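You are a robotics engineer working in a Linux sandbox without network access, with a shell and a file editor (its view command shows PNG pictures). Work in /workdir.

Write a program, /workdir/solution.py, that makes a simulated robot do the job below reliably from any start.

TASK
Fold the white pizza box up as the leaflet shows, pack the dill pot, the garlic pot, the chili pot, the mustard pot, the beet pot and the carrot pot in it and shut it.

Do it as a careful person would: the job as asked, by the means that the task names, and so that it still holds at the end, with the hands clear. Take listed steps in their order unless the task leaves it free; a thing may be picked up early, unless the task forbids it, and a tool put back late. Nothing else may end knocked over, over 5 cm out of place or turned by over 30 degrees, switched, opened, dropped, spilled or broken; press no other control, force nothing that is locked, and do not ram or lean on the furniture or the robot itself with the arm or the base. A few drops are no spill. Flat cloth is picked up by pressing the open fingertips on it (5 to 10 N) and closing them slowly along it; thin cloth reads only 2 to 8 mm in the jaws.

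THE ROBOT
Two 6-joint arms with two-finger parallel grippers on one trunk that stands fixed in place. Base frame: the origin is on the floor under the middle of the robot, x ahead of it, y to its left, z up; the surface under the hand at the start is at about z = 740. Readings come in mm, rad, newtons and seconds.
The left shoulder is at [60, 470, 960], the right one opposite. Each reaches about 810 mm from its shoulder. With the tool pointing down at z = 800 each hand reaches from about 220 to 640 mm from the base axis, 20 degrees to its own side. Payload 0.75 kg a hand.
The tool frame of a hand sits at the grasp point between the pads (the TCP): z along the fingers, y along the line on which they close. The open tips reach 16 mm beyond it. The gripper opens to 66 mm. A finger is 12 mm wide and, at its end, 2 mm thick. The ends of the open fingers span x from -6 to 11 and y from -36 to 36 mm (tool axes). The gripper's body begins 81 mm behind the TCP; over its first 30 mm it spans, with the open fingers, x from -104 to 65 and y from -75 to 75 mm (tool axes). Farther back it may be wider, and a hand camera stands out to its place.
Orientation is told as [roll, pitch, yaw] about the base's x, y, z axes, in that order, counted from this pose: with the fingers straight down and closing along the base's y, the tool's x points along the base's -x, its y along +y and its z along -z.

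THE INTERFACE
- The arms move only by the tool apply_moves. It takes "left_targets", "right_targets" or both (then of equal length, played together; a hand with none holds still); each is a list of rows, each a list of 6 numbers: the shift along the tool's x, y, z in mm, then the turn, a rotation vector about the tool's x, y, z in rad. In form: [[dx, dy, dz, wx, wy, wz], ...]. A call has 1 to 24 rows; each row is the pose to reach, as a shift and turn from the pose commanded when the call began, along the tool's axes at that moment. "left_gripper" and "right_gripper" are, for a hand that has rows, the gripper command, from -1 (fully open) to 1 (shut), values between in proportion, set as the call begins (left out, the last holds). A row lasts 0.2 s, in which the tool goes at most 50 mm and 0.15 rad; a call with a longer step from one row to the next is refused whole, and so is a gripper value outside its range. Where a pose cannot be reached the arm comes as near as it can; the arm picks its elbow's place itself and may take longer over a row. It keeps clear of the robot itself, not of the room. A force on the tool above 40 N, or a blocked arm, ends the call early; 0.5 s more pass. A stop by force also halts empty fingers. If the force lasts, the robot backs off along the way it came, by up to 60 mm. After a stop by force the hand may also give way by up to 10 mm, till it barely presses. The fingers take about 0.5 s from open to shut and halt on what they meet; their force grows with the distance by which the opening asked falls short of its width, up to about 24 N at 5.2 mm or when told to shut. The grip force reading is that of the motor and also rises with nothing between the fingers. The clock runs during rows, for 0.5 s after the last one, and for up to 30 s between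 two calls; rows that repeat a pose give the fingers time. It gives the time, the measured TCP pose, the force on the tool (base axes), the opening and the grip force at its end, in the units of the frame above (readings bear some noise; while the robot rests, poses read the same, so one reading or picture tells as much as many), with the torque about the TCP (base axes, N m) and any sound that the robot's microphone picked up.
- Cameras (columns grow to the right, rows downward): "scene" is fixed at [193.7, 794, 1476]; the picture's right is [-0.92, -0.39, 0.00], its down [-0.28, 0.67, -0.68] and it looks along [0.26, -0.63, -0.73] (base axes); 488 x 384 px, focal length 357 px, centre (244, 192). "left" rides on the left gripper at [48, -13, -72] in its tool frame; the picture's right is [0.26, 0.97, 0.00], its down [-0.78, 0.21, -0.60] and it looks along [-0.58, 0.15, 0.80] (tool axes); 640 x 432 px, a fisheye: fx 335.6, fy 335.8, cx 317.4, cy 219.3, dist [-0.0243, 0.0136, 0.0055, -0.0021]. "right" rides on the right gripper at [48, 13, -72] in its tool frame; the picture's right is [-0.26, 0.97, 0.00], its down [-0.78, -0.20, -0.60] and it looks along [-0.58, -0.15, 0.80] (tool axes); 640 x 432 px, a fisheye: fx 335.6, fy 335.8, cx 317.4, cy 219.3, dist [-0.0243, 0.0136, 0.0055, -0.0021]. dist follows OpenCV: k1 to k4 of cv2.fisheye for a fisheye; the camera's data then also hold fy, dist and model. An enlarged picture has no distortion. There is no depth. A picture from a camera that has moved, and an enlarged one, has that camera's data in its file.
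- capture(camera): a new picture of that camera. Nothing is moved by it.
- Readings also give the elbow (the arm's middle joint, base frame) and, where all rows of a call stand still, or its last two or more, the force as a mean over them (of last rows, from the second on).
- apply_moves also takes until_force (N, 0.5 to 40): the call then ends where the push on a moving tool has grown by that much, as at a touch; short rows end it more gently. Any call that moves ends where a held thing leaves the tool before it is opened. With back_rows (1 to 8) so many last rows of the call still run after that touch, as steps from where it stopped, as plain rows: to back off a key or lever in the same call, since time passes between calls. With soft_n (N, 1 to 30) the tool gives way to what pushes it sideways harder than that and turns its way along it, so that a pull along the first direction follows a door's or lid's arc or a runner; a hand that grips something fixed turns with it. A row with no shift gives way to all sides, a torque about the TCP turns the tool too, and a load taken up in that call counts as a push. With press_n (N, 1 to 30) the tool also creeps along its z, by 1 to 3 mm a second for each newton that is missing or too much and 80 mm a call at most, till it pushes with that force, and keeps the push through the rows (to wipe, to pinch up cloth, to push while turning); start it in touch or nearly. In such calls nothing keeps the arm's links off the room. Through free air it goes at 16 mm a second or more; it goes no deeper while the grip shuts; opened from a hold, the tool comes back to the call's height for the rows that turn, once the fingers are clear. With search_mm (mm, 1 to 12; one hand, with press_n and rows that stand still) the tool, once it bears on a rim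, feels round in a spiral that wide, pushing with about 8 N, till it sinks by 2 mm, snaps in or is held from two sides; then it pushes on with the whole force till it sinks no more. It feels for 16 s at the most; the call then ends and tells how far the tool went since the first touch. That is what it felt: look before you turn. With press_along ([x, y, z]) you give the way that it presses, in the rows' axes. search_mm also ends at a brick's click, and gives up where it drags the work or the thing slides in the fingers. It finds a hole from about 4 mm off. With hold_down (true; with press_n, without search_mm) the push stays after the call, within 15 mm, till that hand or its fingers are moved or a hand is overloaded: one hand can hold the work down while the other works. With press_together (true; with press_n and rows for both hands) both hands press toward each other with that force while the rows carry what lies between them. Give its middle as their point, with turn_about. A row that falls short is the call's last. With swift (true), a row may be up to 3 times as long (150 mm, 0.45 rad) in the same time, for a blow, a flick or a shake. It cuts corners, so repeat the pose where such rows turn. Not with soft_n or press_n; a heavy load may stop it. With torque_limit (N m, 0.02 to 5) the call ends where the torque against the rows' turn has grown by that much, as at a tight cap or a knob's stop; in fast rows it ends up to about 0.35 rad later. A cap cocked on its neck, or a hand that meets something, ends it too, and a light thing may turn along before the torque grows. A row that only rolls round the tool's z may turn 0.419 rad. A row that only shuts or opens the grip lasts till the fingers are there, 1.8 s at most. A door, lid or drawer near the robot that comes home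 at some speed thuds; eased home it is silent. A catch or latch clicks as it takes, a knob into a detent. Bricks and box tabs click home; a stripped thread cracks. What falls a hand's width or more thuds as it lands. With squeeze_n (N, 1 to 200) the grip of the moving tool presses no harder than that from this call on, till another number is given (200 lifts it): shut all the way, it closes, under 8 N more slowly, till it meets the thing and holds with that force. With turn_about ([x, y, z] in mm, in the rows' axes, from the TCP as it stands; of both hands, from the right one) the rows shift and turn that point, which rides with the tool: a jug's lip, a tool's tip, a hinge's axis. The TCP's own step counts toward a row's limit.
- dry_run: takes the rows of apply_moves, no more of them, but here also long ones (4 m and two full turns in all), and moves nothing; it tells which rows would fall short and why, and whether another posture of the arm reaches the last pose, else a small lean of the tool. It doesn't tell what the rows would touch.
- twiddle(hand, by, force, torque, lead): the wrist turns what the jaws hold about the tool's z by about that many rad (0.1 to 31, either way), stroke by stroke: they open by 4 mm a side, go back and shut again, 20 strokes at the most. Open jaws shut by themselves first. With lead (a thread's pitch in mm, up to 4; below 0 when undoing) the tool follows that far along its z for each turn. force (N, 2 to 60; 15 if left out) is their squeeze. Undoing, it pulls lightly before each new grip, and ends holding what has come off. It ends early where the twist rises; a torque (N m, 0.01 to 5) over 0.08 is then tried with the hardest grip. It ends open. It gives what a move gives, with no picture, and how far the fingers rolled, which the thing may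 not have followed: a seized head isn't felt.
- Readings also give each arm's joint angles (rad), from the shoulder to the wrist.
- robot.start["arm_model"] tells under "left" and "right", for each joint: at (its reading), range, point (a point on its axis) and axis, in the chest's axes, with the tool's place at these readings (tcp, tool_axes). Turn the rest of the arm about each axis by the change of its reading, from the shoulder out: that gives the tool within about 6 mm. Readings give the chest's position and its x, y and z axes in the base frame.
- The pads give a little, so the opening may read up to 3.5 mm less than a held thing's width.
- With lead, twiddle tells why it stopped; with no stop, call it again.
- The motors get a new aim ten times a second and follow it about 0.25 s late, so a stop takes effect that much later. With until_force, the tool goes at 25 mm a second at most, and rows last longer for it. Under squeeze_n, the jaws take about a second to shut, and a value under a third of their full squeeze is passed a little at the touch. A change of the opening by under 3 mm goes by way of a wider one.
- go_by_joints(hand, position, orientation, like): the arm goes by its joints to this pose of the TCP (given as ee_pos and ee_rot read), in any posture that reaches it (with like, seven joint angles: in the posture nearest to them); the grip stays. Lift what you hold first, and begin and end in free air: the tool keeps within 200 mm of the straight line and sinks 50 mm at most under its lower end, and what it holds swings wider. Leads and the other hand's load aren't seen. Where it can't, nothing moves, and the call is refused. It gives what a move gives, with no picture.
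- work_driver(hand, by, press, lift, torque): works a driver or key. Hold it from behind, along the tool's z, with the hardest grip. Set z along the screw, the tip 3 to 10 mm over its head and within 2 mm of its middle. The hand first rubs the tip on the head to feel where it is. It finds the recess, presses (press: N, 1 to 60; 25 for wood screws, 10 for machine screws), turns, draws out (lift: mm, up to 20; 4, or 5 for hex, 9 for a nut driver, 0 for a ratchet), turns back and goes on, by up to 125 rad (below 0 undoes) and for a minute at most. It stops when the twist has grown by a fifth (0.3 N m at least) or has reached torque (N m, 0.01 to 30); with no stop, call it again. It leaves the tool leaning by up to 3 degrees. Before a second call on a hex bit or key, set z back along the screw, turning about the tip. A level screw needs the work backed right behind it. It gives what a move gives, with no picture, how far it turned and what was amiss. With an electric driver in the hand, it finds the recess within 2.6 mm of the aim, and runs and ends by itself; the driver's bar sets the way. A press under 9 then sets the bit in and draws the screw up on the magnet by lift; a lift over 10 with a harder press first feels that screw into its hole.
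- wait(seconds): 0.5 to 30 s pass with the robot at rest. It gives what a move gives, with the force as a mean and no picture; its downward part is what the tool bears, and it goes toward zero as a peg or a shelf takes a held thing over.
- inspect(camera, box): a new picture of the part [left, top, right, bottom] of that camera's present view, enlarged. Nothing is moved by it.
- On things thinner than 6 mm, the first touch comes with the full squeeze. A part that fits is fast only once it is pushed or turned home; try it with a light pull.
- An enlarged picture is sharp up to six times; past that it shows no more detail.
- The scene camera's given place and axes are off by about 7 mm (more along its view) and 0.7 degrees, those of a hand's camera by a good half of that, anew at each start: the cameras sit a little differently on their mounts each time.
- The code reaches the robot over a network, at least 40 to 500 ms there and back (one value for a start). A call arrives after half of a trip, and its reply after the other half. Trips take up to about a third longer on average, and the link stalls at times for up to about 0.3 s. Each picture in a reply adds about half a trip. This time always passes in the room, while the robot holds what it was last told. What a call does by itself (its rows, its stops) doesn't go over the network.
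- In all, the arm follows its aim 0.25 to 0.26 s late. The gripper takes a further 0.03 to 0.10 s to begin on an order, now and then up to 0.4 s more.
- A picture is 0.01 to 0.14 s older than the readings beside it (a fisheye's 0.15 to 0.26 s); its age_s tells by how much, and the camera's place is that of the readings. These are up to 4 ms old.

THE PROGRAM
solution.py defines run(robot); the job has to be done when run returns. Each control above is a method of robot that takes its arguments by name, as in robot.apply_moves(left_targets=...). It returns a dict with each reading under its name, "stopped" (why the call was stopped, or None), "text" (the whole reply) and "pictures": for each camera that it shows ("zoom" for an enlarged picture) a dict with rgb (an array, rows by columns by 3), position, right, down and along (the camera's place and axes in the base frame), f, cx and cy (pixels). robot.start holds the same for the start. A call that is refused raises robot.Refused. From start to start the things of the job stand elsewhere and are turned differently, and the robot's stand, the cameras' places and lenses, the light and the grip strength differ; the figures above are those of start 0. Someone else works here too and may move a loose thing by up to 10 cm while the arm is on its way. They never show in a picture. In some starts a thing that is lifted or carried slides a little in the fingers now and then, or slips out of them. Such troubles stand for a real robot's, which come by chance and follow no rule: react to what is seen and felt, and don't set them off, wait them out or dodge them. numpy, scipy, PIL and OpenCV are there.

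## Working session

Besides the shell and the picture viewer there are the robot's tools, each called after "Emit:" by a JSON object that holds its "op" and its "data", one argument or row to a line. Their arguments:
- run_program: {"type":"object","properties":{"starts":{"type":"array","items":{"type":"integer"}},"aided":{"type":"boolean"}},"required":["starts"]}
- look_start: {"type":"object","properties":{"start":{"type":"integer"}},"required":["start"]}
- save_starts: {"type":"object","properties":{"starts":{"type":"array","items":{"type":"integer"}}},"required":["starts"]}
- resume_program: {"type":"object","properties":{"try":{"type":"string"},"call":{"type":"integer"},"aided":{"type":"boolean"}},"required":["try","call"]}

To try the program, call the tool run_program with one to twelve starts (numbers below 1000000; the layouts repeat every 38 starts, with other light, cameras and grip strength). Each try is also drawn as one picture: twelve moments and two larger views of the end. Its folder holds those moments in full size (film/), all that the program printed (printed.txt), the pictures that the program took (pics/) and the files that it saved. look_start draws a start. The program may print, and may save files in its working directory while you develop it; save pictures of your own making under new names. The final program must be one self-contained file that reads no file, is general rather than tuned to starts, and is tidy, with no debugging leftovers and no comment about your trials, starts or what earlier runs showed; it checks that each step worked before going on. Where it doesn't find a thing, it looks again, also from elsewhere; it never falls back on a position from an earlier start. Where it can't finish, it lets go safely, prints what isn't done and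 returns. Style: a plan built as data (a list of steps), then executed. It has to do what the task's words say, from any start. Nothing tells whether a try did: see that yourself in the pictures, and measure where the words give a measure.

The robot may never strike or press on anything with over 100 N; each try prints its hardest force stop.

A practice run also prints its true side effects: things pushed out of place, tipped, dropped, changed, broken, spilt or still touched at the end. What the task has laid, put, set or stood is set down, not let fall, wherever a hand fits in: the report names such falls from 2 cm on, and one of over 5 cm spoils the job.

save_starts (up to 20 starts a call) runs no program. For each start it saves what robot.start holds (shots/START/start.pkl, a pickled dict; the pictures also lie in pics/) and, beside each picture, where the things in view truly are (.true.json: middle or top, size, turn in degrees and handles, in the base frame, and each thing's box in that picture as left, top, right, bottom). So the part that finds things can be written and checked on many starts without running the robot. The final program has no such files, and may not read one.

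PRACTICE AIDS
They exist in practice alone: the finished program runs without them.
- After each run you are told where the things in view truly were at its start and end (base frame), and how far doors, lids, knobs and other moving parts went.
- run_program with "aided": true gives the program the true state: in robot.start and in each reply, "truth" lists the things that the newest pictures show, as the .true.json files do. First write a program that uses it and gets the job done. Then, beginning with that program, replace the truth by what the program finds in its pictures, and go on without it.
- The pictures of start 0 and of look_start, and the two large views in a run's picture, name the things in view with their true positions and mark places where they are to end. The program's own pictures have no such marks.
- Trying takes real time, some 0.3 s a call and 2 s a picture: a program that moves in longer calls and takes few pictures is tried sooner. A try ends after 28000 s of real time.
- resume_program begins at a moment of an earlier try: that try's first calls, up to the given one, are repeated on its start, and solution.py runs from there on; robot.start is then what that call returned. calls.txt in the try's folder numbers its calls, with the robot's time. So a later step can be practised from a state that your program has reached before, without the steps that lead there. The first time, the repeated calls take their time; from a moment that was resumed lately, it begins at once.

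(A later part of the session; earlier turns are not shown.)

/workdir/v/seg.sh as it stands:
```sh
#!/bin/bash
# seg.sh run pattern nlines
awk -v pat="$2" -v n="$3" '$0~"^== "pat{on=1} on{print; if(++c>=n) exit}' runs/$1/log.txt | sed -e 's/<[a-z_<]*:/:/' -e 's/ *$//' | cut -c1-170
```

```bash
cd /workdir; for s in 17 2; do echo "#### $s"; v/seg.sh 055_start$s "fold up the back" 75 | awk '/^== pack/{exit}1' | cut -c1-150; done
```

```text
#### 17
== fold up the back wall and the lid 1315 t=2014 real 1536
1316 swing: l 334 208 79 w 44/0 F -2 2 1
1317 to: l 333 209 22 w 44/0 F 0 -1 2
1318 jaws: l 332 210 21 w 2/28 F -1 2 4
1319 move_box: l 309 162 22 w 2/28 F -1 2 1
1320 to: l 309 163 21 w 2/28 F 3 -4 -2
1321 jaws: l 308 163 22 w 30/0 F 2 -1 -2
1322 rise: l 310 163 75 w 30/0 F 0 0 -2
1323 swing: l 410 177 118 w 66/0 F -3 3 -0
1324 jaws: l 410 177 118 w 66/0 F -4 2 0
1325 TRACK 1 True [395.8 150. ] -7.5 fw=90 wt=79 iw=100 lf=73 ls=89 lfe=90 lbe=88 llw=93 rs=89 rfe=90 rbe=90 rlw=90  0.0s
1326 swing: l 445 486 120 w 66/0 F 4 -0 -1
1327 jaws: l 445 486 120 w 66/0 F 3 0 -1
1328 TRACK 1 True [395.1 151.4] -6.7 fw=90 wt=79 iw=100 lf=73 ls=89 lfe=90 lbe=88 llw=93 rs=89 rfe=90 rbe=90 rlw=90  0.0s
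1329 rise<look<_l2: A 246 23 262 B 246 -43 262 ph -0 w 66/0 F 1 -1 -2 | -0 -0 73 93 90 89 89 88 90 90 | 0 0 0
1330 swing: l 382 277 277 w 66/0 F 0 0 -1
1331 jaws: l 382 276 278 w 66/0 F 2 1 -2
1332 TRACK 1 True [395.1 151.4] -6.7 fw=90 wt=79 iw=100 lf=73 ls=89 lfe=90 lbe=88 llw=93 rs=89 rfe=90 rbe=90 rlw=90  0.0s
1333 swing: R -572 19 263 w 66/0 F -0 0 1 | -0 -0 73 93 90 89 89 88 90 90 | 0 0 0
1334 swing: R -307 -23 187 w 0/22 F -2 2 0 | -0 -0 73 93 90 89 89 88 90 90 | 0 0 0
1335 swing: R -140 36 93 w 0/21 F -4 3 1 | -0 -0 73 93 90 89 89 88 90 90 | 0 0 0
1336 to: R -117 36 16 w 0/22 F -4 1 1 | -0 -0 73 93 90 89 89 88 90 90 | 0 0 0
1337 to: R -117 36 16 w 0/22 F 3 -1 0 | -0 -0 73 93 90 89 89 88 90 90 | 0 0 0
1338 to: R -120 35 13 w 0/22 F 4 -1 -1 | -0 -0 73 93 90 89 89 88 90 90 | 0 0 0
1339 to: R -118 34 16 w 0/22 F -1 1 -2 | -0 -0 73 93 90 89 89 88 90 90 | 0 0 0
1340 __init__: R -115 34 9 w 0/22 F -1 -1 3 | -0 -0 73 93 90 89 89 88 90 90 | 0 0 0
1341 press: R -115 34 7 w 0/22 F 2 -0 14 | -0 -0 73 93 90 89 89 88 90 90 | -1 -0 -0
1342 press: R -115 34 7 w 0/22 F -0 -0 20 | -0 -0 73 93 90 89 89 88 90 90 | -1 -0 -0
1343 swing: A 206 2 75 B 236 2 75 ph -0 w 30/0 F 1 -1 2 | -0 -0 73 93 90 89 89 88 90 90 | -1 0 0
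1344 to: A 205 1 15 B 235 1 15 ph 0 w 30/0 F -0 -0 1 | -0 -0 73 93 90 89 89 88 90 90 | -1 0 0
1345 to: A 205 -0 14 B 235 -0 14 ph 0 w 30/0 F -1 3 1 | -0 -0 73 93 90 89 89 88 90 90 | -1 -0 -0
1346 to: A 208 -1 14 B 237 -1 14 ph -0 w 30/0 F -1 -3 -2 | -0 -0 73 93 90 89 89 88 90 90 | -1 -0 -0
1347 to: A 206 -0 15 B 236 -0 15 ph 0 w 30/0 F 1 -3 -2 | -0 -0 73 93 90 89 89 88 90 90 | -1 -0 -0
1348 raise_lid: A 221 -0 15 B 223 -0 15 ph 0 w 2/28 F 2 5 2 | -0 -0 90 93 90 89 89 88 90 90 | -1 -0 -0
1349 raise_lid: A 106 -0 196 B 107 -0 197 ph 51 w 2/28 F 3 3 1 | -0 14 80 93 90 89 89 88 90 90 | -1 -0 -0
1350 wait: A 105 -1 196 B 106 -1 198 ph 51 w 2/27 F 3 3 0 | -0 14 80 93 90 89 89 88 90 90 | -1 -0 -0
1351 raise_lid: A 190 -1 119 B 191 -1 120 ph 21 w 2/28 F 1 -0 0 | -0 3 82 93 90 89 89 88 90 90 | -1 -0 -0
1352 jaws: A 171 -2 112 B 209 -2 127 ph 21 w 40/0 F -0 -3 -1 | -0 -2 73 93 90 89 89 88 90 90 | -1 -0 -0
1353 raise_lid: A 138 -1 161 B 200 -1 184 ph 21 w 66/0 F 0 2 -2 | -0 -2 73 93 90 89 89 88 90 90 | -1 -0 -0
1354 rise<look<_l2: A 137 -3 263 B 199 -2 286 ph 20 w 66/0 F -0 0 -2 | -0 -2 73 93 90 89 89 88 90 90 | -1 -0 -0
1355 swing: l 382 273 276 w 66/0 F -0 -1 -1
1356 jaws: l 382 272 276 w 66/0 F 0 0 -2
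1357 TRACK 1 True [395.1 151.4] -6.7 fw=90 wt=79 iw=100 l=-2 lf=73 ls=89 lfe=90 lbe=88 llw=93 rs=89 rfe=90 rbe=90 rlw=90  0.0s
1358 swing: A 175 -2 97 B 237 -2 75 ph -19 w 66/0 F -0 -1 2 | -0 -2 72 93 90 89 89 88 90 90 | 0 0 0
1359 swing: A 184 0 89 B 245 1 67 ph -20 w 66/0 F 0 -1 1 | -0 -2 72 93 90 89 89 88 90 90 | 0 0 0
1360 to: A 161 -1 27 B 222 -1 4 ph -20 w 66/0 F 0 -0 2 | -0 -3 72 93 90 89 89 88 90 90 | 0 0 0
1361 push_to: A 40 0 196 B 102 0 173 ph -20 w 66/0 F 1 0 -2 | -0 10 72 93 90 89 89 88 90 90 | -0 0 0
1362 push_to: A -131 -2 195 B -69 -2 172 ph -20 w 66/0 F 2 3 0 | -0 30 72 93 90 89 89 88 90 90 | -0 0 0
1363 push_to: A -137 -2 191 B -75 -2 168 ph -20 w 66/0 F 3 3 1 | -0 32 72 93 90 89 89 88 90 90 | -0 0 0
1364 wait: A -139 -3 191 B -77 -3 168 ph -20 w 66/0 F 2 1 1 | -0 33 72 93 90 89 89 88 90 90 | -0 0 0
1365 raise_lid: A 38 -0 195 B 99 0 172 ph -20 w 66/0 F 0 -1 1 | -0 17 72 93 90 89 89 88 90 90 | -0 0 0
1366 raise_lid: A 62 0 181 B 124 0 158 ph -20 w 66/0 F -0 -0 1 | -0 16 72 93 90 89 89 88 90 90 | -0 0 0
1367 raise_lid: A 87 0 247 B 149 1 225 ph -20 w 66/0 F -0 0 -2 | -0 16 72 93 90 89 89 88 90 90 | -0 0 0
1368 leave: R -114 34 6 w 0/22 F -2 1 8 | -0 16 72 93 90 89 89 88 90 90 | 0 0 0
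1369 leave: R -139 34 85 w 0/22 F 5 -2 -1 | -0 16 72 93 90 89 89 88 90 90 | -4 1 -0
1370 swing: R -384 -30 209 w 66/0 F 2 -3 -0 | 43 15 72 93 90 89 89 90 90 90 | -4 1 -0
1371 swing: R -570 14 265 w 66/0 F 2 -3 1 | 43 15 72 93 90 89 89 90 90 90 | -4 1 -0
1372 rise<look<_l2: A 90 -1 286 B 152 -1 264 ph -19 w 66/0 F -1 0 -1 | 43 15 72 93 90 89 89 90 90 90 | -4 1 -0
1373 swing: l 382 274 275 w 66/0 F -2 1 -0
1374 jaws: l 382 274 275 w 66/0 F -1 1 -1
1375 TRACK 1 True [394.9 150.8] -6.8 fw=90 wt=78 iw=100 bw=43 l=15 lf=72 ls=89 lfe=90 lbe=90 llw=93 rs=89 rfe=90 rbe=90 rlw=90  0.0s
#### 2
== fold up the back wall and the lid 1263 t=1931 real 1470
1264 swing: l 330 206 82 w 44/0 F -0 0 1
1265 to: l 332 207 28 w 44/0 F 1 -0 1
1266 jaws: l 331 208 27 w 2/34 F -0 -0 6
1267 move_box: l 311 161 29 w 2/33 F -1 2 0
1268 to: l 311 161 28 w 2/33 F 1 -2 -1
1269 jaws: l 310 162 28 w 30/0 F 2 -2 -1
1270 rise: l 311 162 73 w 30/0 F -1 1 -2
1271 swing: l 415 179 129 w 66/0 F -3 2 -0
1272 jaws: l 416 179 129 w 66/0 F -3 3 -1
1273 TRACK 1 True [395.8 150. ] -7.5 fw=89 wt=88 iw=92 lf=73 ls=89 lfe=90 lbe=88 llw=92 rs=89 rfe=90 rbe=88 rlw=89  0.0s
1274 swing: l 455 485 129 w 66/0 F 4 -0 0
1275 jaws: l 455 485 129 w 66/0 F 4 -0 -1
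1276 TRACK 1 True [395.9 148.8] -7.3 fw=89 wt=88 iw=92 lf=73 ls=89 lfe=90 lbe=88 llw=92 rs=89 rfe=90 rbe=88 rlw=89  0.0s
1277 rise<look<_l2: A 250 18 257 B 249 -48 256 ph -0 w 66/0 F 0 -0 -2 | 0 -0 73 92 89 89 89 88 88 89 | 0 0 0
1278 swing: l 382 278 285 w 66/0 F 0 0 -1
1279 jaws: l 382 278 286 w 66/0 F 2 -1 -1
1280 TRACK 1 True [395.9 148.8] -7.3 fw=89 wt=88 iw=92 lf=73 ls=89 lfe=90 lbe=88 llw=92 rs=89 rfe=90 rbe=88 rlw=89  0.0s
1281 swing: R -569 15 257 w 66/0 F -0 -0 1 | 0 -0 73 92 89 89 89 88 88 89 | 0 0 0
1282 swing: R -304 -25 183 w 0/26 F -3 1 -0 | 0 -0 73 92 89 89 89 88 88 89 | 0 0 0
1283 swing: R -139 35 94 w 0/26 F -4 2 0 | 0 -0 73 92 89 89 89 88 88 89 | 0 0 0
1284 to: R -118 37 16 w 0/26 F -4 2 0 | 0 -0 73 92 89 89 89 88 88 89 | 0 0 0
1285 to: R -118 36 17 w 0/26 F -3 1 -0 | 0 -0 73 92 89 89 89 88 88 89 | 0 0 0
1286 to: R -120 36 14 w 0/26 F 4 -2 -0 | 0 -0 73 92 89 89 89 88 88 89 | 0 0 0
1287 to: R -120 34 16 w 0/26 F -2 0 -0 | 0 -0 73 92 89 89 89 88 88 89 | 0 0 0
1288 __init__: R -115 34 8 w 0/26 F -1 0 1 | 0 -0 73 92 89 89 89 88 88 89 | 0 0 0
1289 press: R -115 34 6 w 0/25 F 2 0 15 | 0 -0 73 92 89 89 89 88 88 89 | -0 0 0
1290 press: R -115 34 6 w 0/26 F 1 -1 25 | 0 -0 73 92 89 89 89 88 88 89 | -0 0 0
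1291 swing: A 208 0 74 B 238 0 74 ph -0 w 30/0 F -1 1 1 | 0 -0 73 92 89 89 89 88 88 89 | -0 -0 -0
1292 to: A 207 -0 15 B 237 -0 15 ph 0 w 30/0 F 1 -1 1 | 0 -0 73 92 89 89 89 88 88 89 | -0 -0 -0
1293 raise_lid: A 219 -1 15 B 222 -1 15 ph 0 w 2/33 F 1 -4 -1 | 0 -0 90 92 89 89 89 88 88 89 | -0 -0 -0
1294 raise_lid: A 104 1 196 B 106 1 198 ph 51 w 2/33 F 2 1 -2 | 0 13 79 92 89 89 89 88 88 89 | -0 -0 -0
1295 wait: A 103 0 197 B 104 0 198 ph 51 w 2/33 F 2 3 -1 | 0 12 79 92 89 89 89 88 88 89 | -0 -0 -0
1296 raise_lid: A 188 -0 117 B 190 -0 118 ph 21 w 2/32 F -0 -3 -0 | 0 2 82 92 89 89 89 88 88 89 | -1 -0 -0
1297 jaws: A 171 -0 111 B 208 -0 125 ph 21 w 40/0 F 0 -0 -1 | 0 -1 73 92 89 89 89 88 88 89 | -1 -0 -0
1298 raise_lid: A 138 -0 158 B 200 -0 181 ph 21 w 66/0 F -0 -0 -2 | 0 -1 73 92 89 89 89 88 88 89 | -1 -0 -0
1299 rise<look<_l2: A 138 1 257 B 199 1 280 ph 21 w 66/0 F 0 1 -1 | 0 -1 73 92 89 89 89 88 88 89 | -1 -0 -0
1300 swing: l 383 277 285 w 66/0 F 1 0 -1
1301 jaws: l 383 277 285 w 66/0 F -0 0 -1
1302 TRACK 1 True [395.9 148.8] -7.3 fw=89 wt=88 iw=92 l=-1 lf=73 ls=89 lfe=90 lbe=88 llw=92 rs=89 rfe=90 rbe=88 rlw=89  0.0s
1303 swing: A 177 -3 100 B 239 -4 78 ph -19 w 66/0 F 0 -1 2 | 0 -1 73 92 89 89 89 88 88 89 | 0 0 0
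1304 swing: A 184 -1 93 B 246 -1 71 ph -20 w 66/0 F 1 -1 1 | 0 -1 73 92 89 89 89 88 88 89 | -0 0 0
1305 to: A 158 -1 27 B 220 -1 4 ph -20 w 66/0 F 0 -1 1 | 0 -3 73 92 89 89 89 88 88 89 | -0 0 0
1306 push_to: A 39 -0 195 B 101 -0 172 ph -20 w 66/0 F 1 0 -3 | 0 10 73 92 89 89 89 88 88 89 | -0 0 0
1307 push_to: A -133 -2 193 B -71 -2 171 ph -20 w 66/0 F 2 2 1 | 0 30 73 92 89 89 89 88 88 89 | -0 0 0
1308 push_to: A -137 -3 190 B -76 -2 168 ph -20 w 66/1 F 3 3 1 | 0 32 73 92 89 89 89 88 88 89 | -0 0 0
1309 wait: A -139 -4 190 B -77 -4 168 ph -20 w 66/0 F 2 1 1 | 0 33 73 92 89 89 89 88 88 89 | -0 -0 0
1310 raise_lid: A 28 -0 199 B 90 -0 176 ph -20 w 66/0 F 0 -3 -1 | 0 17 73 92 89 89 89 88 88 89 | -0 -0 0
1311 raise_lid: A 62 -0 180 B 123 -0 158 ph -20 w 66/0 F 1 -1 1 | 0 15 73 92 89 89 89 88 88 89 | -0 -0 0
1312 raise_lid: A 87 0 246 B 148 1 224 ph -20 w 66/0 F 1 -1 -2 | 0 15 73 92 89 89 89 90 88 89 | -0 -0 0
1313 leave: R -114 34 6 w 0/26 F -4 2 4 | 0 15 73 92 89 89 89 90 88 89 | -0 -0 0
1314 leave: R -138 36 84 w 0/26 F 5 -2 -1 | 0 15 73 92 89 89 89 90 88 89 | -4 0 -0
1315 swing: R -382 -31 204 w 66/0 F 3 -3 -1 | 43 15 73 92 89 89 89 90 90 89 | -4 0 -0
1316 swing: R -568 10 259 w 66/0 F 1 -2 0 | 43 15 73 92 89 89 89 90 90 89 | -4 0 -0
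1317 rise<look<_l2: A 87 -2 279 B 149 -1 257 ph -20 w 66/0 F -2 -0 -2 | 43 15 73 92 89 89 89 90 90 89 | -4 0 -0
1318 swing: l 381 276 285 w 66/0 F -1 -1 -1
1319 jaws: l 381 277 286 w 66/0 F -0 -0 -1
1320 TRACK 1 True [395.9 148.2] -7.3 fw=89 wt=88 iw=92 bw=43 l=15 lf=73 ls=89 lfe=90 lbe=90 llw=92 rs=89 rfe=90 rbe=90 rlw=89  0.0s
```

```bash
cd /workdir; for s in 17 36; do echo "#### $s"; v/seg.sh 055_start$s "shut the" 62 | cut -c1-150; done
```

```text
#### 17
== shut the lid 1637 t=2640 real 1905
1638 swing: l 320 174 79 w 44/0 F 1 -1 1
1639 to: l 318 174 24 w 44/0 F 1 -2 1
1640 to: l 316 175 21 w 44/0 F 0 -1 0
1641 to: l 317 177 21 w 44/0 F 2 -2 -1
1642 to: l 318 174 23 w 44/0 F -0 0 -3
1643 jaws: l 320 173 24 w 2/27 F 0 -1 -1
1644 move_box: l 326 213 24 w 2/28 F 2 -2 -0
1645 to: l 325 212 23 w 2/28 F 0 -1 9
1646 to: l 325 212 23 w 2/28 F 2 -2 9
1647 jaws: l 325 212 23 w 30/0 F 0 -0 0
1648 rise: l 329 211 76 w 30/0 F -1 1 -2
1649 swing: l 424 230 236 w 66/0 F 0 -0 -1
1650 jaws: l 425 230 237 w 66/0 F 1 -1 -2
1651 TRACK 1 True [411. 205.] -6.0 fw=90 wt=78 iw=101 bw=42 l=15 lf=72 ls=89 lfe=90 lbe=90 llw=93 rs=89 rfe=90 rbe=90 rlw=90  0.0s
1652 rise<look<_l2: A -64 57 263 B -64 -9 264 ph 0 w 66/0 F -1 0 -2 | 42 15 72 93 90 89 89 90 90 90 | 0 0 0
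1653 swing: l 398 327 278 w 66/0 F 4 -1 1
1654 jaws: l 398 327 278 w 66/0 F 3 -2 2
1655 TRACK 1 True [411.4 203.9] -6.4 fw=90 wt=78 iw=101 bw=42 l=15 lf=72 ls=89 lfe=90 lbe=90 llw=93 rs=89 rfe=90 rbe=90 rlw=90  0.0s
1656 swing: R -535 -77 255 w 0/22 F -3 2 -0 | 42 15 72 93 90 89 89 90 90 90 | 0 0 0
1657 swing: R -313 -26 225 w 0/22 F -3 0 -0 | 42 15 72 93 90 89 89 90 90 90 | 0 0 0
1658 swing: R -199 133 129 w 0/22 F -3 1 1 | 42 15 72 93 90 89 89 90 90 90 | 0 0 0
1659 to: R -171 113 66 w 0/22 F -2 1 1 | 42 15 72 93 90 89 89 90 90 90 | 0 0 0
1660 to: R -170 114 66 w 0/22 F -3 1 1 | 42 15 72 93 90 89 89 90 90 90 | 0 0 0
1661 to: R -170 115 65 w 0/22 F 2 -1 -1 | 42 15 72 93 90 89 89 90 90 90 | 0 0 0
1662 __init__: R -169 115 54 w 0/22 F -3 0 2 | 42 15 72 93 90 89 89 90 90 90 | 0 0 0
1663 press: R -169 115 53 w 0/21 F -2 -0 15 | 42 15 72 93 90 89 89 90 90 90 | 0 0 0
1664 swing: A 94 -2 243 B 156 -2 221 ph -20 w 66/0 F -1 4 -0 | 42 15 72 93 90 89 89 90 90 90 | 0 0 0
1665 to: A 68 -1 180 B 130 -1 157 ph -20 w 66/0 F -1 -1 1 | 42 15 72 93 90 89 89 90 90 90 | 0 0 0
1666 push_to: A -111 -2 206 B -49 -2 183 ph -20 w 66/0 F 1 5 -0 | 42 24 72 93 90 89 89 90 90 90 | 0 -0 -0
1667 push_to: A -150 -4 182 B -87 -4 160 ph -20 w 66/0 F 2 3 -1 | 42 39 72 93 90 89 89 90 90 90 | 0 -0 -0
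1668 shut_lid: A -164 -2 163 B -100 -1 147 ph -14 w 66/0 F 3 4 0 | 42 46 72 93 90 89 89 90 90 90 | 0 -0 -0
1669 shut_lid: A -178 -1 140 B -112 -1 132 ph -7 w 66/0 F 4 4 0 | 42 54 72 93 90 89 89 90 90 90 | 0 -0 -0
1670 shut_lid: A -188 -1 118 B -122 -1 119 ph 0 w 66/0 F 2 4 2 | 42 61 72 93 90 89 89 90 90 90 | 0 -0 -0
1671 shut_lid: A -197 -0 82 B -132 -0 96 ph 12 w 66/1 F 3 4 0 | 42 61 72 93 90 89 89 90 90 90 | 0 -0 -0
1672 shut_lid: A -188 1 81 B -135 1 97 ph 16 w 56/0 F 3 4 1 | 42 71 72 93 90 89 89 90 90 90 | 0 -0 -0
1673 shut_lid: A -179 1 80 B -136 1 97 ph 22 w 46/0 F 3 5 1 | 42 72 79 93 90 89 89 90 90 90 | 0 -0 -0
1674 shut_lid: A -169 2 77 B -137 2 96 ph 31 w 37/0 F 4 4 0 | 42 78 89 93 90 89 89 90 90 90 | 0 -0 -0
1675 shut_lid: A -171 2 69 B -139 2 89 ph 32 w 37/1 F 4 5 1 | 42 80 89 93 90 89 89 90 90 90 | 0 -0 -0
1676 shut_lid: A -174 -0 66 B -143 -0 87 ph 34 w 37/1 F -0 1 1 | 42 80 84 93 90 89 89 90 90 90 | 0 -0 0
1677 shut_lid: A -181 -0 66 B -138 -0 74 ph 10 w 45/0 F -4 -5 -1 | 42 82 68 93 90 89 89 90 90 90 | 0 -0 0
1678 shut_lid: A -180 -0 82 B -136 -0 75 ph -10 w 44/0 F -4 -5 -0 | 42 80 67 93 90 89 89 90 90 90 | 0 -0 0
1679 leave: R -168 116 53 w 0/22 F -4 2 5 | 42 80 67 93 90 89 89 90 90 90 | 0 -0 0
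1680 leave: R -201 133 123 w 0/22 F 2 -1 -2 | 42 80 67 93 90 89 89 90 90 90 | -1 6 2
1681 swing: R -372 -60 228 w 66/0 F 3 -1 -1 | 42 80 67 93 90 89 89 90 90 90 | -1 6 2
1682 swing: R -573 -55 244 w 66/0 F 3 -2 -1 | 42 80 67 93 90 89 89 90 90 90 | -1 6 2
1683 swing: R -624 61 267 w 66/0 F 1 -2 0 | 42 80 67 93 90 89 89 90 90 90 | -1 6 2
1684 shut_lid: A -184 -1 65 B -141 -1 57 ph -10 w 44/1 F 2 1 9 | 42 87 25 93 90 89 89 90 90 90 | -1 5 2
1685 shut_lid: A -184 -1 63 B -141 -1 55 ph -10 w 44/0 F 1 -0 18 | 42 88 10 93 90 89 89 90 90 90 | -1 5 2
1686 wait: A -183 -1 60 B -140 -1 52 ph -10 w 44/0 F 1 -0 16 | 42 91 -32 93 90 89 89 90 90 90 | -2 5 2
1687 shut_lid: A -183 -1 62 B -140 -1 54 ph -10 w 44/0 F 0 -0 -1 | 42 90 -8 93 90 89 89 90 90 90 | -2 5 2
1688 shut_lid: A -182 1 62 B -139 1 55 ph -10 w 44/0 F -2 -3 -1 | 42 90 -7 93 90 89 89 90 90 90 | -1 5 2
1689 shut_lid: A -183 0 72 B -140 0 64 ph -10 w 44/0 F -0 0 -2 | 42 87 -7 93 90 89 89 90 90 90 | -1 5 2
1690 shut_lid: A -182 -1 85 B -138 -1 78 ph -10 w 44/0 F 1 -0 -2 | 42 84 -4 93 90 89 89 90 90 90 | -1 5 2
1691 shut_lid: A -181 -1 115 B -138 -1 108 ph -10 w 44/0 F -0 -1 -1 | 42 76 -4 93 90 89 89 90 90 90 | -1 5 2
1692 shut_lid: A -182 -0 175 B -139 -0 168 ph -10 w 44/0 F -1 -1 -2 | 42 61 -3 93 90 89 89 90 90 90 | -1 5 2
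1693 rise<look<_l2: A -181 -0 263 B -137 -0 256 ph -9 w 44/0 F 1 2 -2 | 42 55 -3 93 90 89 89 90 90 90 | -1 5 2
1694 swing: l 399 326 276 w 66/0 F 3 -1 2
1695 jaws: l 399 326 276 w 66/0 F 4 -2 1
1696 TRACK 1 True [411.4 203.9] -6.4 fw=90 wt=79 iw=100 bw=51 l=55 lf=-3 ls=89 lfe=90 lbe=88 llw=93 rs=89 rfe=90 rbe=88 rlw=90  0.0s
1697 wait: A 0 57 279 B 66 55 279 ph -0 w 66/0 F 0 -2 -0 | 51 55 -3 93 90 89 89 88 88 90 | 0 0 0
1698 swing: l 391 323 277 w 66/0 F 3 -1 -0
#### 36
== shut the lid 1651 t=2747 real 1957
1652 swing: l 317 171 80 w 44/0 F 0 -1 1
1653 to: l 315 173 25 w 44/0 F 0 -1 2
1654 to: l 314 172 24 w 44/0 F -2 1 1
1655 jaws: l 315 171 24 w 2/25 F -1 1 1
1656 move_box: l 326 214 25 w 2/25 F 3 -3 -3
1657 to: l 326 213 24 w 2/25 F 2 -2 -1
1658 to: l 324 214 24 w 2/25 F 1 -2 -3
1659 jaws: l 324 214 25 w 30/0 F 1 -1 -2
1660 rise: l 328 211 78 w 30/0 F -0 -1 -1
1661 swing: l 430 226 243 w 66/0 F -0 0 -2
1662 jaws: l 430 226 244 w 66/0 F -0 1 -1
1663 TRACK 1 True [411. 205.] -6.0 fw=90 wt=82 iw=97 bw=42 l=16 lf=82 ls=89 lfe=90 lbe=90 llw=93 rs=89 rfe=90 rbe=91 rlw=91  0.0s
1664 rise<look<_l2: A -69 51 262 B -68 -15 263 ph 1 w 66/0 F 0 -1 -1 | 42 16 82 93 91 89 89 90 91 90 | 0 0 0
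1665 swing: l 401 333 279 w 66/0 F 3 -1 0
1666 jaws: l 401 333 279 w 66/0 F 3 -2 0
1667 TRACK 1 True [410.2 204.9] -6.3 fw=90 wt=82 iw=97 bw=42 l=16 lf=82 ls=89 lfe=90 lbe=90 llw=93 rs=89 rfe=90 rbe=91 rlw=91  0.0s
1668 swing: R -520 -79 250 w 0/20 F -2 1 0 | 42 16 82 93 91 89 89 90 91 90 | 0 0 0
1669 swing: R -299 -13 211 w 0/20 F -2 2 1 | 42 16 82 93 91 89 89 90 91 90 | 0 0 0
1670 swing: R -201 135 127 w 0/19 F -2 0 0 | 42 16 82 93 91 89 89 90 91 90 | 0 0 0
1671 to: R -170 116 65 w 0/19 F -3 1 1 | 42 16 82 93 91 89 89 90 91 90 | 0 0 0
1672 to: R -170 114 65 w 0/20 F -3 1 1 | 42 16 82 93 91 89 89 90 91 90 | 0 0 0
1673 to: R -170 117 64 w 0/20 F -3 1 -0 | 42 16 82 93 91 89 89 90 91 90 | 0 0 0
1674 to: R -169 118 65 w 0/19 F 3 0 -1 | 42 16 82 93 91 89 89 90 91 90 | 0 0 0
1675 __init__: R -170 117 54 w 0/20 F -3 0 2 | 42 16 82 93 91 89 89 90 91 90 | 0 0 0
1676 press: R -174 123 32 w 0/20 F 0 1 1 | 42 16 82 93 91 89 89 90 91 90 | 1 -1 1
1677 leave: R -171 121 35 w 0/19 F -1 -0 -0 | 42 16 82 93 91 89 89 90 91 90 | 1 -1 1
1678 leave: R -202 135 109 w 0/20 F 3 -1 -2 | 42 15 82 93 91 89 89 90 91 90 | 1 -1 1
1679 swing: R -361 -54 218 w 66/0 F 3 -2 -2 | 42 15 82 93 91 89 89 90 91 90 | 1 -1 1
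1680 swing: R -562 -58 242 w 66/0 F 2 -3 -0 | 42 15 82 93 91 89 89 90 91 90 | 1 -1 1
1681 swing: R -623 62 266 w 66/0 F 1 -3 0 | 42 15 82 93 91 89 89 90 91 90 | 1 -1 1
>> Trouble (shut the lid): the right hand has missed the box
1682 swing: A -17 140 268 B 47 125 268 ph -0 w 66/0 F -1 -3 0 | 42 15 82 93 91 89 89 90 91 90 | 1 -1 1
>> Not done: shut the lid
END 1682 t=2814 real 1990 fw=90 wt=82 iw=97 bw=42 l=15 lf=82 ls=89 lfe=90 lbe=90 llw=93 rs=89 rfe=90 rbe=91 rlw=91
```

```bash
cd /workdir; for s in 2 13 5 22 8 3 20 31 28; do echo "#### $s"; v/seg.sh 055_start$s "shut the" 70 | grep -E "press:|shut_lid:|leave:" | awk '{printf "%s\n",$0}' | sed -e 's/ 9[0-9] [89][0-9] [89][0-9] [89][0-9] [89][0-9] [89][0-9] [89][0-9] |/ |/' -e 's/^[0-9]* //' | sed -n '1p;7,16p' | cut -c1-130; done
```

```text
#### 2
press: R -169 116 51 w 0/26 F -8 2 16 | 42 15 73 | 0 0 0
shut_lid: A -177 0 78 B -135 0 96 ph 22 w 46/0 F 2 3 1 | 42 72 82 | 1 -1 -0
shut_lid: A -168 2 76 B -136 2 96 ph 31 w 37/0 F 3 4 0 | 42 77 94 | 1 -1 -0
shut_lid: A -169 1 69 B -138 1 88 ph 32 w 37/0 F 3 4 0 | 42 79 94 | 1 -1 -0
shut_lid: A -170 1 59 B -140 1 80 ph 34 w 37/0 F 4 4 1 | 42 82 93 | 1 -1 -0
shut_lid: A -180 0 67 B -137 0 75 ph 10 w 44/1 F -3 -5 -1 | 42 84 91 | 1 -1 -0
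shut_lid: A -180 1 81 B -137 1 74 ph -10 w 44/0 F -3 -4 -0 | 42 85 91 | 1 -1 -0
leave: R -168 116 51 w 0/26 F -3 1 4 | 42 85 91 | 1 -1 -0
leave: R -198 133 123 w 0/26 F 3 -1 -3 | 42 84 91 | -1 1 -0
shut_lid: A -184 -0 59 B -140 -0 51 ph -10 w 44/0 F 0 -0 4 | 42 92 87 | -0 1 -0
shut_lid: A -183 3 53 B -140 3 46 ph -10 w 44/0 F -2 -2 12 | 42 94 86 | -0 2 0
#### 13
press: R -169 117 51 w 0/25 F -4 1 14 | 42 15 73 | 0 0 0
shut_lid: A -178 1 78 B -136 1 95 ph 22 w 46/0 F 1 2 0 | 42 72 82 | 0 0 0
shut_lid: A -168 3 77 B -138 3 95 ph 31 w 35/1 F 4 5 1 | 42 77 95 | 0 0 0
shut_lid: A -170 2 68 B -138 2 87 ph 32 w 37/0 F 3 5 1 | 42 79 94 | 0 0 0
shut_lid: A -171 3 59 B -140 3 79 ph 34 w 37/1 F 4 5 1 | 42 82 92 | 0 0 0
shut_lid: A -180 1 67 B -136 1 75 ph 10 w 44/0 F -3 -5 -1 | 42 84 92 | 0 0 0
shut_lid: A -180 1 83 B -137 1 75 ph -10 w 44/0 F -3 -3 -0 | 42 84 92 | 0 0 0
leave: R -167 117 51 w 0/25 F -3 -0 2 | 42 84 91 | 0 0 0
leave: R -201 136 123 w 0/25 F 2 -1 -3 | 42 84 91 | -3 7 2
shut_lid: A -185 1 59 B -142 1 52 ph -10 w 44/0 F -1 1 2 | 42 92 88 | -3 7 2
shut_lid: A -183 3 53 B -140 3 46 ph -10 w 44/0 F 0 0 8 | 42 94 86 | -3 7 2
#### 5
press: R -168 116 53 w 0/23 F -3 1 14 | 42 14 82 | 0 0 0
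shut_lid: A -177 -0 79 B -134 0 96 ph 22 w 46/0 F 3 3 0 | 42 71 84 | 0 -0 -0
shut_lid: A -168 1 77 B -136 1 96 ph 31 w 37/1 F 3 3 1 | 42 74 98 | 0 -0 -0
shut_lid: A -169 1 70 B -137 1 90 ph 32 w 37/1 F 3 4 1 | 42 77 98 | 0 -0 -0
shut_lid: A -170 1 60 B -139 1 80 ph 34 w 37/1 F 4 4 2 | 42 81 97 | 0 -0 -0
shut_lid: A -181 1 68 B -138 1 76 ph 10 w 44/0 F -3 -4 -0 | 42 83 93 | 0 -0 -0
shut_lid: A -181 1 84 B -137 1 76 ph -10 w 44/1 F -3 -4 -1 | 42 83 92 | 0 -0 -0
leave: R -167 116 53 w 0/24 F 1 -1 2 | 42 83 91 | 0 -0 -0
leave: R -197 132 126 w 0/23 F 3 -1 -4 | 42 83 91 | -1 4 1
shut_lid: A -185 -0 59 B -142 -0 51 ph -10 w 44/0 F -0 1 3 | 42 91 89 | -1 4 1
shut_lid: A -184 2 53 B -141 2 45 ph -10 w 44/0 F -1 -2 11 | 42 93 88 | -1 4 1
#### 22
press: R -168 115 52 w 0/23 F -5 2 16 | 43 15 83 | 0 0 0
shut_lid: A -178 -1 80 B -135 -0 97 ph 22 w 46/1 F 2 2 2 | 43 53 83 | -0 -0 -0
shut_lid: A -170 1 76 B -135 0 97 ph 31 w 41/1 F -2 -1 1 | 43 74 94 | 0 -0 0
shut_lid: A -170 1 70 B -139 1 89 ph 32 w 36/0 F 1 1 1 | 43 79 95 | 0 -0 0
shut_lid: A -171 0 60 B -140 0 81 ph 34 w 38/1 F 3 3 1 | 43 82 93 | 0 -0 0
shut_lid: A -181 1 68 B -137 1 76 ph 10 w 45/0 F -3 -4 0 | 43 83 92 | 0 -0 0
shut_lid: A -181 1 83 B -137 1 75 ph -10 w 45/0 F -3 -4 -1 | 43 83 92 | 0 -0 0
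leave: R -168 115 52 w 0/22 F -4 1 5 | 43 83 92 | 0 -0 0
leave: R -200 132 125 w 0/23 F 3 -0 -2 | 43 83 91 | -0 1 0
shut_lid: A -184 1 60 B -141 1 52 ph -10 w 44/0 F 1 -1 2 | 43 92 88 | -0 1 0
shut_lid: A -183 3 53 B -139 3 46 ph -10 w 44/0 F -0 -2 9 | 43 94 86 | 0 1 0
#### 8
press: R -168 115 51 w 0/16 F -8 2 16 | 42 15 72 | 0 0 0
shut_lid: A -177 1 79 B -134 1 96 ph 22 w 46/0 F 3 4 1 | 42 73 83 | 0 -1 -0
shut_lid: A -167 2 78 B -137 2 96 ph 31 w 35/1 F 3 5 1 | 42 77 96 | 0 -1 -0
shut_lid: A -170 1 69 B -138 1 89 ph 32 w 38/1 F 2 3 0 | 42 79 94 | 0 -1 -0
shut_lid: A -171 1 59 B -140 1 80 ph 34 w 38/0 F 2 4 2 | 42 82 93 | 0 -1 -0
shut_lid: A -181 0 67 B -137 0 75 ph 10 w 44/0 F -4 -5 -1 | 42 84 92 | 0 -1 -0
shut_lid: A -180 -0 82 B -137 -0 74 ph -10 w 44/0 F -2 -5 -0 | 42 84 92 | 0 -1 -0
leave: R -167 116 50 w 0/16 F -4 1 3 | 42 84 92 | 0 -1 -0
leave: R -200 133 122 w 0/16 F 3 -1 -2 | 42 84 91 | -1 2 1
shut_lid: A -183 -0 59 B -140 -0 52 ph -10 w 44/0 F 1 -1 2 | 42 92 87 | -1 2 1
shut_lid: A -182 2 53 B -138 2 46 ph -10 w 44/0 F 0 -2 9 | 42 94 85 | -1 3 1
#### 3
press: R -169 116 51 w 0/14 F -1 1 15 | 42 15 73 | 0 0 0
shut_lid: A -178 -0 78 B -135 -1 95 ph 22 w 46/0 F -1 -0 1 | 42 61 81 | 0 0 0
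shut_lid: A -170 2 76 B -138 2 95 ph 31 w 37/0 F 3 5 1 | 42 77 90 | 0 0 0
shut_lid: A -170 1 68 B -138 1 88 ph 32 w 38/1 F 2 4 2 | 42 80 93 | 0 0 0
shut_lid: A -171 1 59 B -140 0 80 ph 34 w 38/1 F 4 5 3 | 42 82 93 | 0 0 0
shut_lid: A -181 0 70 B -137 0 78 ph 10 w 44/1 F -3 -4 2 | 42 83 92 | 0 0 0
shut_lid: A -181 0 87 B -137 0 79 ph -10 w 45/0 F -2 -3 2 | 42 83 92 | 0 0 0
leave: R -169 116 51 w 0/14 F -2 1 4 | 42 83 92 | 0 0 0
leave: R -201 134 121 w 0/14 F 3 1 -3 | 42 83 91 | -4 8 2
shut_lid: A -184 0 60 B -141 0 52 ph -10 w 44/0 F -1 -1 3 | 42 93 87 | -4 8 2
shut_lid: A -183 3 54 B -140 2 46 ph -10 w 44/0 F 0 -3 9 | 42 94 86 | -3 7 2
#### 20
press: R -166 117 52 w 0/17 F -8 3 16 | 42 15 73 | 0 0 0
shut_lid: A -178 -2 78 B -135 -2 95 ph 22 w 46/0 F 2 3 0 | 42 73 82 | 1 -1 -0
shut_lid: A -169 1 76 B -137 1 95 ph 31 w 37/1 F 2 3 0 | 42 77 92 | 1 -1 -0
shut_lid: A -171 0 68 B -139 -0 88 ph 32 w 37/1 F 2 4 2 | 42 79 92 | 1 -1 -0
shut_lid: A -172 -0 58 B -141 -0 79 ph 34 w 37/1 F 3 5 2 | 42 82 92 | 1 -1 -0
shut_lid: A -180 1 66 B -137 1 73 ph 10 w 44/0 F -3 -5 0 | 42 84 91 | 1 -1 -0
shut_lid: A -179 0 82 B -136 1 74 ph -10 w 44/0 F -3 -4 -0 | 42 85 91 | 1 -1 -0
leave: R -165 116 53 w 0/17 F -1 1 4 | 42 85 91 | 1 -1 -0
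leave: R -196 132 126 w 0/17 F 4 -1 -2 | 42 85 91 | 0 -0 -0
shut_lid: A -183 -1 58 B -140 -1 50 ph -10 w 44/0 F 0 -1 2 | 42 92 87 | 0 -0 -0
shut_lid: A -182 0 54 B -139 0 46 ph -10 w 44/0 F 0 -2 11 | 42 94 86 | 0 -0 -0
#### 31
press: R -169 119 51 w 0/22 F 6 -1 11 | 43 15 68 | 0 0 0
shut_lid: A -190 -2 83 B -136 -2 98 ph 16 w 56/1 F 2 3 0 | 43 70 68 | -1 1 0
shut_lid: A -180 -1 82 B -137 -1 99 ph 21 w 46/0 F 4 4 -0 | 43 71 77 | -1 1 0
shut_lid: A -171 1 79 B -139 1 98 ph 30 w 37/1 F -1 0 1 | 43 76 88 | -1 1 0
shut_lid: A -173 0 71 B -141 0 90 ph 31 w 37/1 F 4 4 1 | 43 79 86 | -1 1 0
shut_lid: A -174 -1 66 B -143 -1 86 ph 33 w 37/0 F 3 5 4 | 43 80 86 | -1 1 0
shut_lid: A -182 -0 77 B -138 -0 85 ph 10 w 45/2 F -2 -2 7 | 43 80 84 | -1 1 0
shut_lid: A -182 -0 93 B -138 -0 85 ph -10 w 45/1 F -0 0 7 | 43 80 84 | -1 1 0
leave: R -170 119 51 w 0/22 F -6 3 8 | 43 80 84 | -1 1 0
leave: R -199 136 129 w 0/22 F 3 -0 -3 | 43 80 83 | -1 2 1
shut_lid: A -186 0 66 B -143 0 58 ph -10 w 44/0 F 0 0 8 | 43 87 28 | -1 2 1
#### 28
press: R -173 125 32 w 0/22 F 0 -0 1 | 42 15 73 | 0 -0 0
```

```bash
cd /workdir; for s in 30 5; do echo "#### $s"; grep -n -B9 -A7 -m1 "cannot reach" runs/055_start$s/log.txt | sed -e 's/^[0-9]*[-:]//' | cut -c1-200; done; echo; grep -A12 "cannot reach" runs/055_start30/log.txt | tail -22 | cut -c1-170; echo '#### 20'; grep -B7 -A3 -E "not in the fingers|met something" runs/055_start20/log.txt | grep -v TRACK | cut -c1-190 | head -40
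```

```text
#### 30
873 press<prop_front<roll_front: A -15 0 3 B 52 0 0 ph -2 w 66/0 F -3 -4 21 | 49 0 76 82 81 84 83 | -0 0 -0  
874 press<slide_jaws<prop_front: A -13 -0 3 B 46 -1 1 ph -2 w 60/0 F 3 4 13 | 49 0 76 82 81 84 83 | 0 0 0  
875 press<slide_jaws<prop_front: A -13 0 3 B 40 -0 1 ph -2 w 53/0 F 4 5 12 | 49 0 76 82 81 84 83 | 1 0 0  
876 press<slide_jaws<prop_front: A -12 0 3 B 34 -0 2 ph -2 w 46/0 F 5 6 12 | 49 0 76 82 81 84 83 | 2 1 0  
877 press<prop_front<roll_front: A -13 -0 4 B 21 -1 33 ph 40 w 45/0 F 2 3 20 | 87 0 76 89 89 82 81 | 1 -0 -0  
878 swing<__init__<on_front: R 466 -57 265 w 66/0 F 1 -0 1 | 87 0 76 89 89 82 81 | 1 -0 -0  
879 swing<__init__<on_front: R 302 88 238 w 0/25 F 2 -2 -0 | 87 0 76 89 89 82 81 | 1 -0 -0  
880 swing<__init__<on_front: R 98 -0 188 w 0/25 F 3 -1 1 | 88 0 76 89 89 82 81 | 1 -0 -0  
881 swing<__init__<on_front: R 22 -120 121 w 0/25 F 3 -2 1 | 88 0 76 89 89 82 81 | 1 -0 -0  
>> Trouble (roll the inner wall over until its tabs click): the right hand cannot reach there
>> The right hand is not clear: the right hand cannot reach there
882 let_go: A -18 -3 4 B 31 -3 46 ph 40 w 64/0 F 2 2 0 | 53 0 76 | -4 -2 -0  
883 let_go: A -53 -2 38 B -4 -2 79 ph 40 w 65/0 F 1 3 -2 | 53 0 77 | -10 -2 0  
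884 rise<let_go: A -54 -1 112 B -4 -0 153 ph 40 w 65/0 F -0 0 -2 | 52 0 77 | -10 -2 0  
885 swing<park<let_go: A -208 -125 268 B -144 -139 268 ph 0 w 65/0 F 1 3 1 | 52 0 77 | -10 -2 0  
886 swing<view<look: l 374 286 291 w 65/0 F -2 1 -1 
887 jaws<picture<_p: l 374 285 291 w 65/0 F -3 2 -2 
#### 5
925 press<prop_front<roll_front: A -15 -0 2 B 51 -0 -0 ph -2 w 66/0 F -1 -1 18 | 48 8 72 83 80 85 83 | 0 0 0  
926 press<slide_jaws<prop_front: A -14 -0 2 B 45 -1 -0 ph -2 w 59/0 F 5 6 10 | 48 8 72 83 80 85 83 | 0 0 0  
927 press<slide_jaws<prop_front: A -13 -0 2 B 39 -1 0 ph -2 w 53/0 F 5 6 13 | 48 8 72 83 80 85 83 | 0 0 0  
928 press<slide_jaws<prop_front: A -13 -0 2 B 34 -1 0 ph -2 w 47/0 F 4 6 13 | 48 8 72 83 80 85 82 | 1 0 0  
929 press<prop_front<roll_front: A -14 -1 3 B 21 -1 32 ph 40 w 46/0 F 1 4 20 | 85 8 72 89 88 84 80 | 1 -0 -0  
930 swing<__init__<on_front: R 463 -51 264 w 66/0 F -0 0 1 | 85 8 72 89 88 84 80 | 1 -0 -0  
931 swing<__init__<on_front: R 298 91 238 w 0/24 F 1 -2 1 | 85 8 72 89 88 84 80 | 1 -1 -0  
932 swing<__init__<on_front: R 95 -1 191 w 0/24 F 3 -1 0 | 85 8 72 89 88 84 80 | 1 -1 -0  
933 swing<__init__<on_front: R 21 -119 122 w 0/24 F 3 -1 2 | 85 8 72 89 88 84 80 | 1 -1 -0  
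>> Trouble (roll the inner wall over until its tabs click): the right hand cannot reach there
934 let_go: R 23 -121 119 w 20/0 F 0 -0 -2 | 85 8 72 | 1 -1 -0  
935 let_go: R 63 -141 136 w 20/0 F -3 1 -2 | 85 8 72 | 1 -1 -0  
936 swing<park<let_go: R 239 54 223 w 66/0 F -3 2 -1 | 85 8 72 | 1 -1 -0  
937 swing<park<let_go: R 427 33 235 w 66/0 F -3 1 -1 | 85 8 72 | 1 -1 -0  
938 swing<park<let_go: R 459 -51 260 w 66/0 F -1 2 0 | 85 8 72 | 1 -1 -0  
939 let_go: A -16 -2 4 B 33 -3 46 ph 41 w 65/0 F 2 3 2 | 50 8 72 | -1 -1 -0  
940 let_go: A -56 -2 37 B -6 -2 79 ph 40 w 65/0 F 1 2 -2 | 52 8 74 | -8 -0 0  

938 swing<park<let_go: R 426 27 238 w 66/0 F -3 2 0 | 86 0 77 | 1 0 0  
939 swing<park<let_go: R 465 -65 262 w 66/0 F -2 3 1 | 86 0 77 | 1 -0 -0  
940 let_go: A -16 -2 5 B 33 -3 47 ph 40 w 64/0 F 3 2 1 | 52 0 77 | -1 -1 -0  
941 let_go: A -53 -2 37 B -4 -3 79 ph 40 w 65/0 F 1 3 -2 | 53 0 78 | -10 -1 0  
942 rise<let_go: A -54 -0 113 B -4 -1 154 ph 40 w 65/0 F 1 0 -1 | 52 0 78 | -10 -1 0  
943 swing<park<let_go: A -207 -128 267 B -144 -144 268 ph 0 w 65/0 F 1 3 -0 | 52 0 78 | -9 -1 0  
944 swing<view<look: l 378 285 292 w 65/0 F -2 2 -1 
945 jaws<picture<_p: l 378 284 292 w 65/0 F -2 1 -1 
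946 TRACK 1 True [402.3 228.3] -6.6 fw=52 iw=78 ls=82 lfe=81 lbe=88 rs=81 rfe=81 rbe=88  0.0s
--
>> Trouble (roll the inner wall over until its tabs click): the right hand cannot reach there
995 let_go: R 20 -132 126 w 20/0 F -3 1 -1 | 86 0 78 | 1 -1 -0  
996 let_go: R 63 -152 142 w 20/0 F -4 1 -2 | 86 0 78 | 0 -1 -0  
997 swing<park<let_go: R 236 41 227 w 66/0 F -3 2 -1 | 86 0 78 | 0 -1 -0  
998 swing<park<let_go: R 427 28 236 w 66/0 F -2 2 -0 | 86 0 78 | 0 -1 -0  
999 swing<park<let_go: R 465 -62 261 w 66/0 F -2 3 2 | 86 0 78 | 0 -1 -0  
1000 let_go: A -19 -2 5 B 30 -2 47 ph 41 w 65/0 F 3 2 -1 | 52 0 78 | -4 -2 -0  
1001 let_go: A -54 -1 38 B -4 -2 81 ph 41 w 66/1 F -0 3 -1 | 52 0 79 | -9 -2 -0  
1002 rise<let_go: A -55 -0 112 B -5 -1 154 ph 40 w 66/0 F 0 -1 -1 | 52 0 79 | -9 -2 -0  
1003 swing<park<let_go: A -209 -126 269 B -145 -141 269 ph 0 w 66/0 F 1 3 1 | 52 0 79 | -9 -2 -0  
>> Not done: roll the inner wall over until its tabs click; fold up the right lid wing; fold up the left lid wing; fold up the lid flap; fold up the back wall and the lid
END 1003 t=1507 real 1182 fw=52 iw=79 ls=82 lfe=81 lbe=88 rs=81 rfe=81 rbe=88
#### 20
52 to<carry<clear_way: l 536 110 44 w 60/0 F -3 1 1 
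53 to<carry<clear_way: l 530 114 26 w 60/0 F 5 -3 -1 
54 to<carry<clear_way: l 533 111 40 w 60/0 F 1 -0 -1 
55 to<carry<clear_way: l 535 108 11 w 60/0 F 1 -1 1 
56 to<carry<clear_way: l 535 109 10 w 60/0 F 1 -2 -0 
57 to<carry<clear_way: l 533 110 8 w 60/0 F 2 -1 1 
58 jaws<carry<clear_way: l 531 112 4 w 0/15 F 3 -2 -0 
>> Trouble (move pots out of the way): the dill pot is not in the fingers
59 let_go: l 528 114 6 w 20/0 F -4 3 0 
60 let_go: l 529 112 48 w 20/0 F 2 -1 -1 
61 rise<let_go: l 514 124 98 w 20/0 F 5 -4 -2 
--
968 press<roll_front: A -32 0 30 B 2 0 30 ph 0 w 35/2 F -1 -2 16 | 90 16 117 90 90 84 84 | 1 -1 -0  
969 press<roll_front: A -39 -5 14 B -2 -5 14 ph -0 w 37/18 F 1 1 2 | 90 3 129 90 90 85 85 | -5 -0 -1 8 
970 press<roll_front: A -35 -4 9 B -1 -4 9 ph -0 w 34/20 F -4 -6 0 | 90 10 129 90 90 86 86 | -4 1 -1 8 
971 press<roll_front: A -33 -3 7 B -1 -3 7 ph -0 w 32/21 F -5 -5 2 | 90 12 129 90 90 86 86 | -4 1 -1 8 
972 press<roll_front: A -33 -3 7 B -1 -3 7 ph -1 w 32/22 F -5 -5 6 | 90 12 130 90 90 86 86 | -3 2 -1 8 
973 press<roll_front: A -32 -2 7 B -1 -3 6 ph -1 w 32/21 F -9 -10 10 | 90 12 130 90 90 86 86 | -3 2 -1 7 
974 jaws<roll_front: A -32 -2 6 B -0 -2 6 ph -1 w 32/20 F -7 -8 8 | 90 11 130 90 90 86 86 | -2 2 -1 7 
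>> Trouble (roll the inner wall over until its tabs click): the inner wall is not in the fingers
975 let_go: R -13 -91 67 w 18/0 F -6 2 6 | 90 11 131 | -1 2 -1 7 
976 let_go: R 11 -109 89 w 20/0 F -4 1 -3 | 90 10 132 | 3 4 0 6 
977 rise<let_go: R 18 -109 96 w 20/0 F -3 -0 -3 | 90 10 132 | 3 3 0 6 
--
1040 press<roll_front: R -18 -114 58 w 0/17 F -7 3 22 | 90 60 120 90 90 88 88 | -1 -2 3 2 
1041 jaws<roll_front: A -14 -2 6 B -3 -2 5 ph -1 w 10/4 F 0 -0 1 | 90 70 110 90 90 88 88 | -5 -3 5 3 
1042 press<roll_front: R -17 -115 55 w 0/17 F -7 2 28 | 90 81 99 90 90 89 89 | -5 -3 5 4 !! heard: click, click
1043 jaws<roll_front: A -13 -2 5 B -3 -2 5 ph -0 w 10/10 F 2 2 4 | 90 81 99 90 90 89 89 | -5 -3 5 4 
1044 leave<roll_front: R -17 -115 56 w 0/17 F 3 -2 3 | 90 81 99 90 90 89 89 | -5 -3 5 1 
1045 leave<roll_front: R 17 -135 118 w 0/18 F -4 2 -1 | 90 81 99 90 90 89 89 | -5 -3 5  
1046 swing<park<leave: R 19 -133 117 w 66/0 F 1 -0 1 | 90 81 98 90 90 89 89 | -6 -4 3  !! stopped in row 2 (left hand): the held thing left the tool; 
>> Trouble (roll the inner wall over until its tabs click): the right hand met something
1047 let_go: R 21 -133 116 w 66/0 F -1 1 -2 | 90 81 100 | -5 -3 3  
1048 let_go: R 37 -145 168 w 66/0 F -4 0 -2 | 90 81 100 | -5 -3 3  
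1049 swing<park<let_go: R 38 -145 164 w 66/0 F 0 0 1 | 90 81 100 | -5 -3 3  
```

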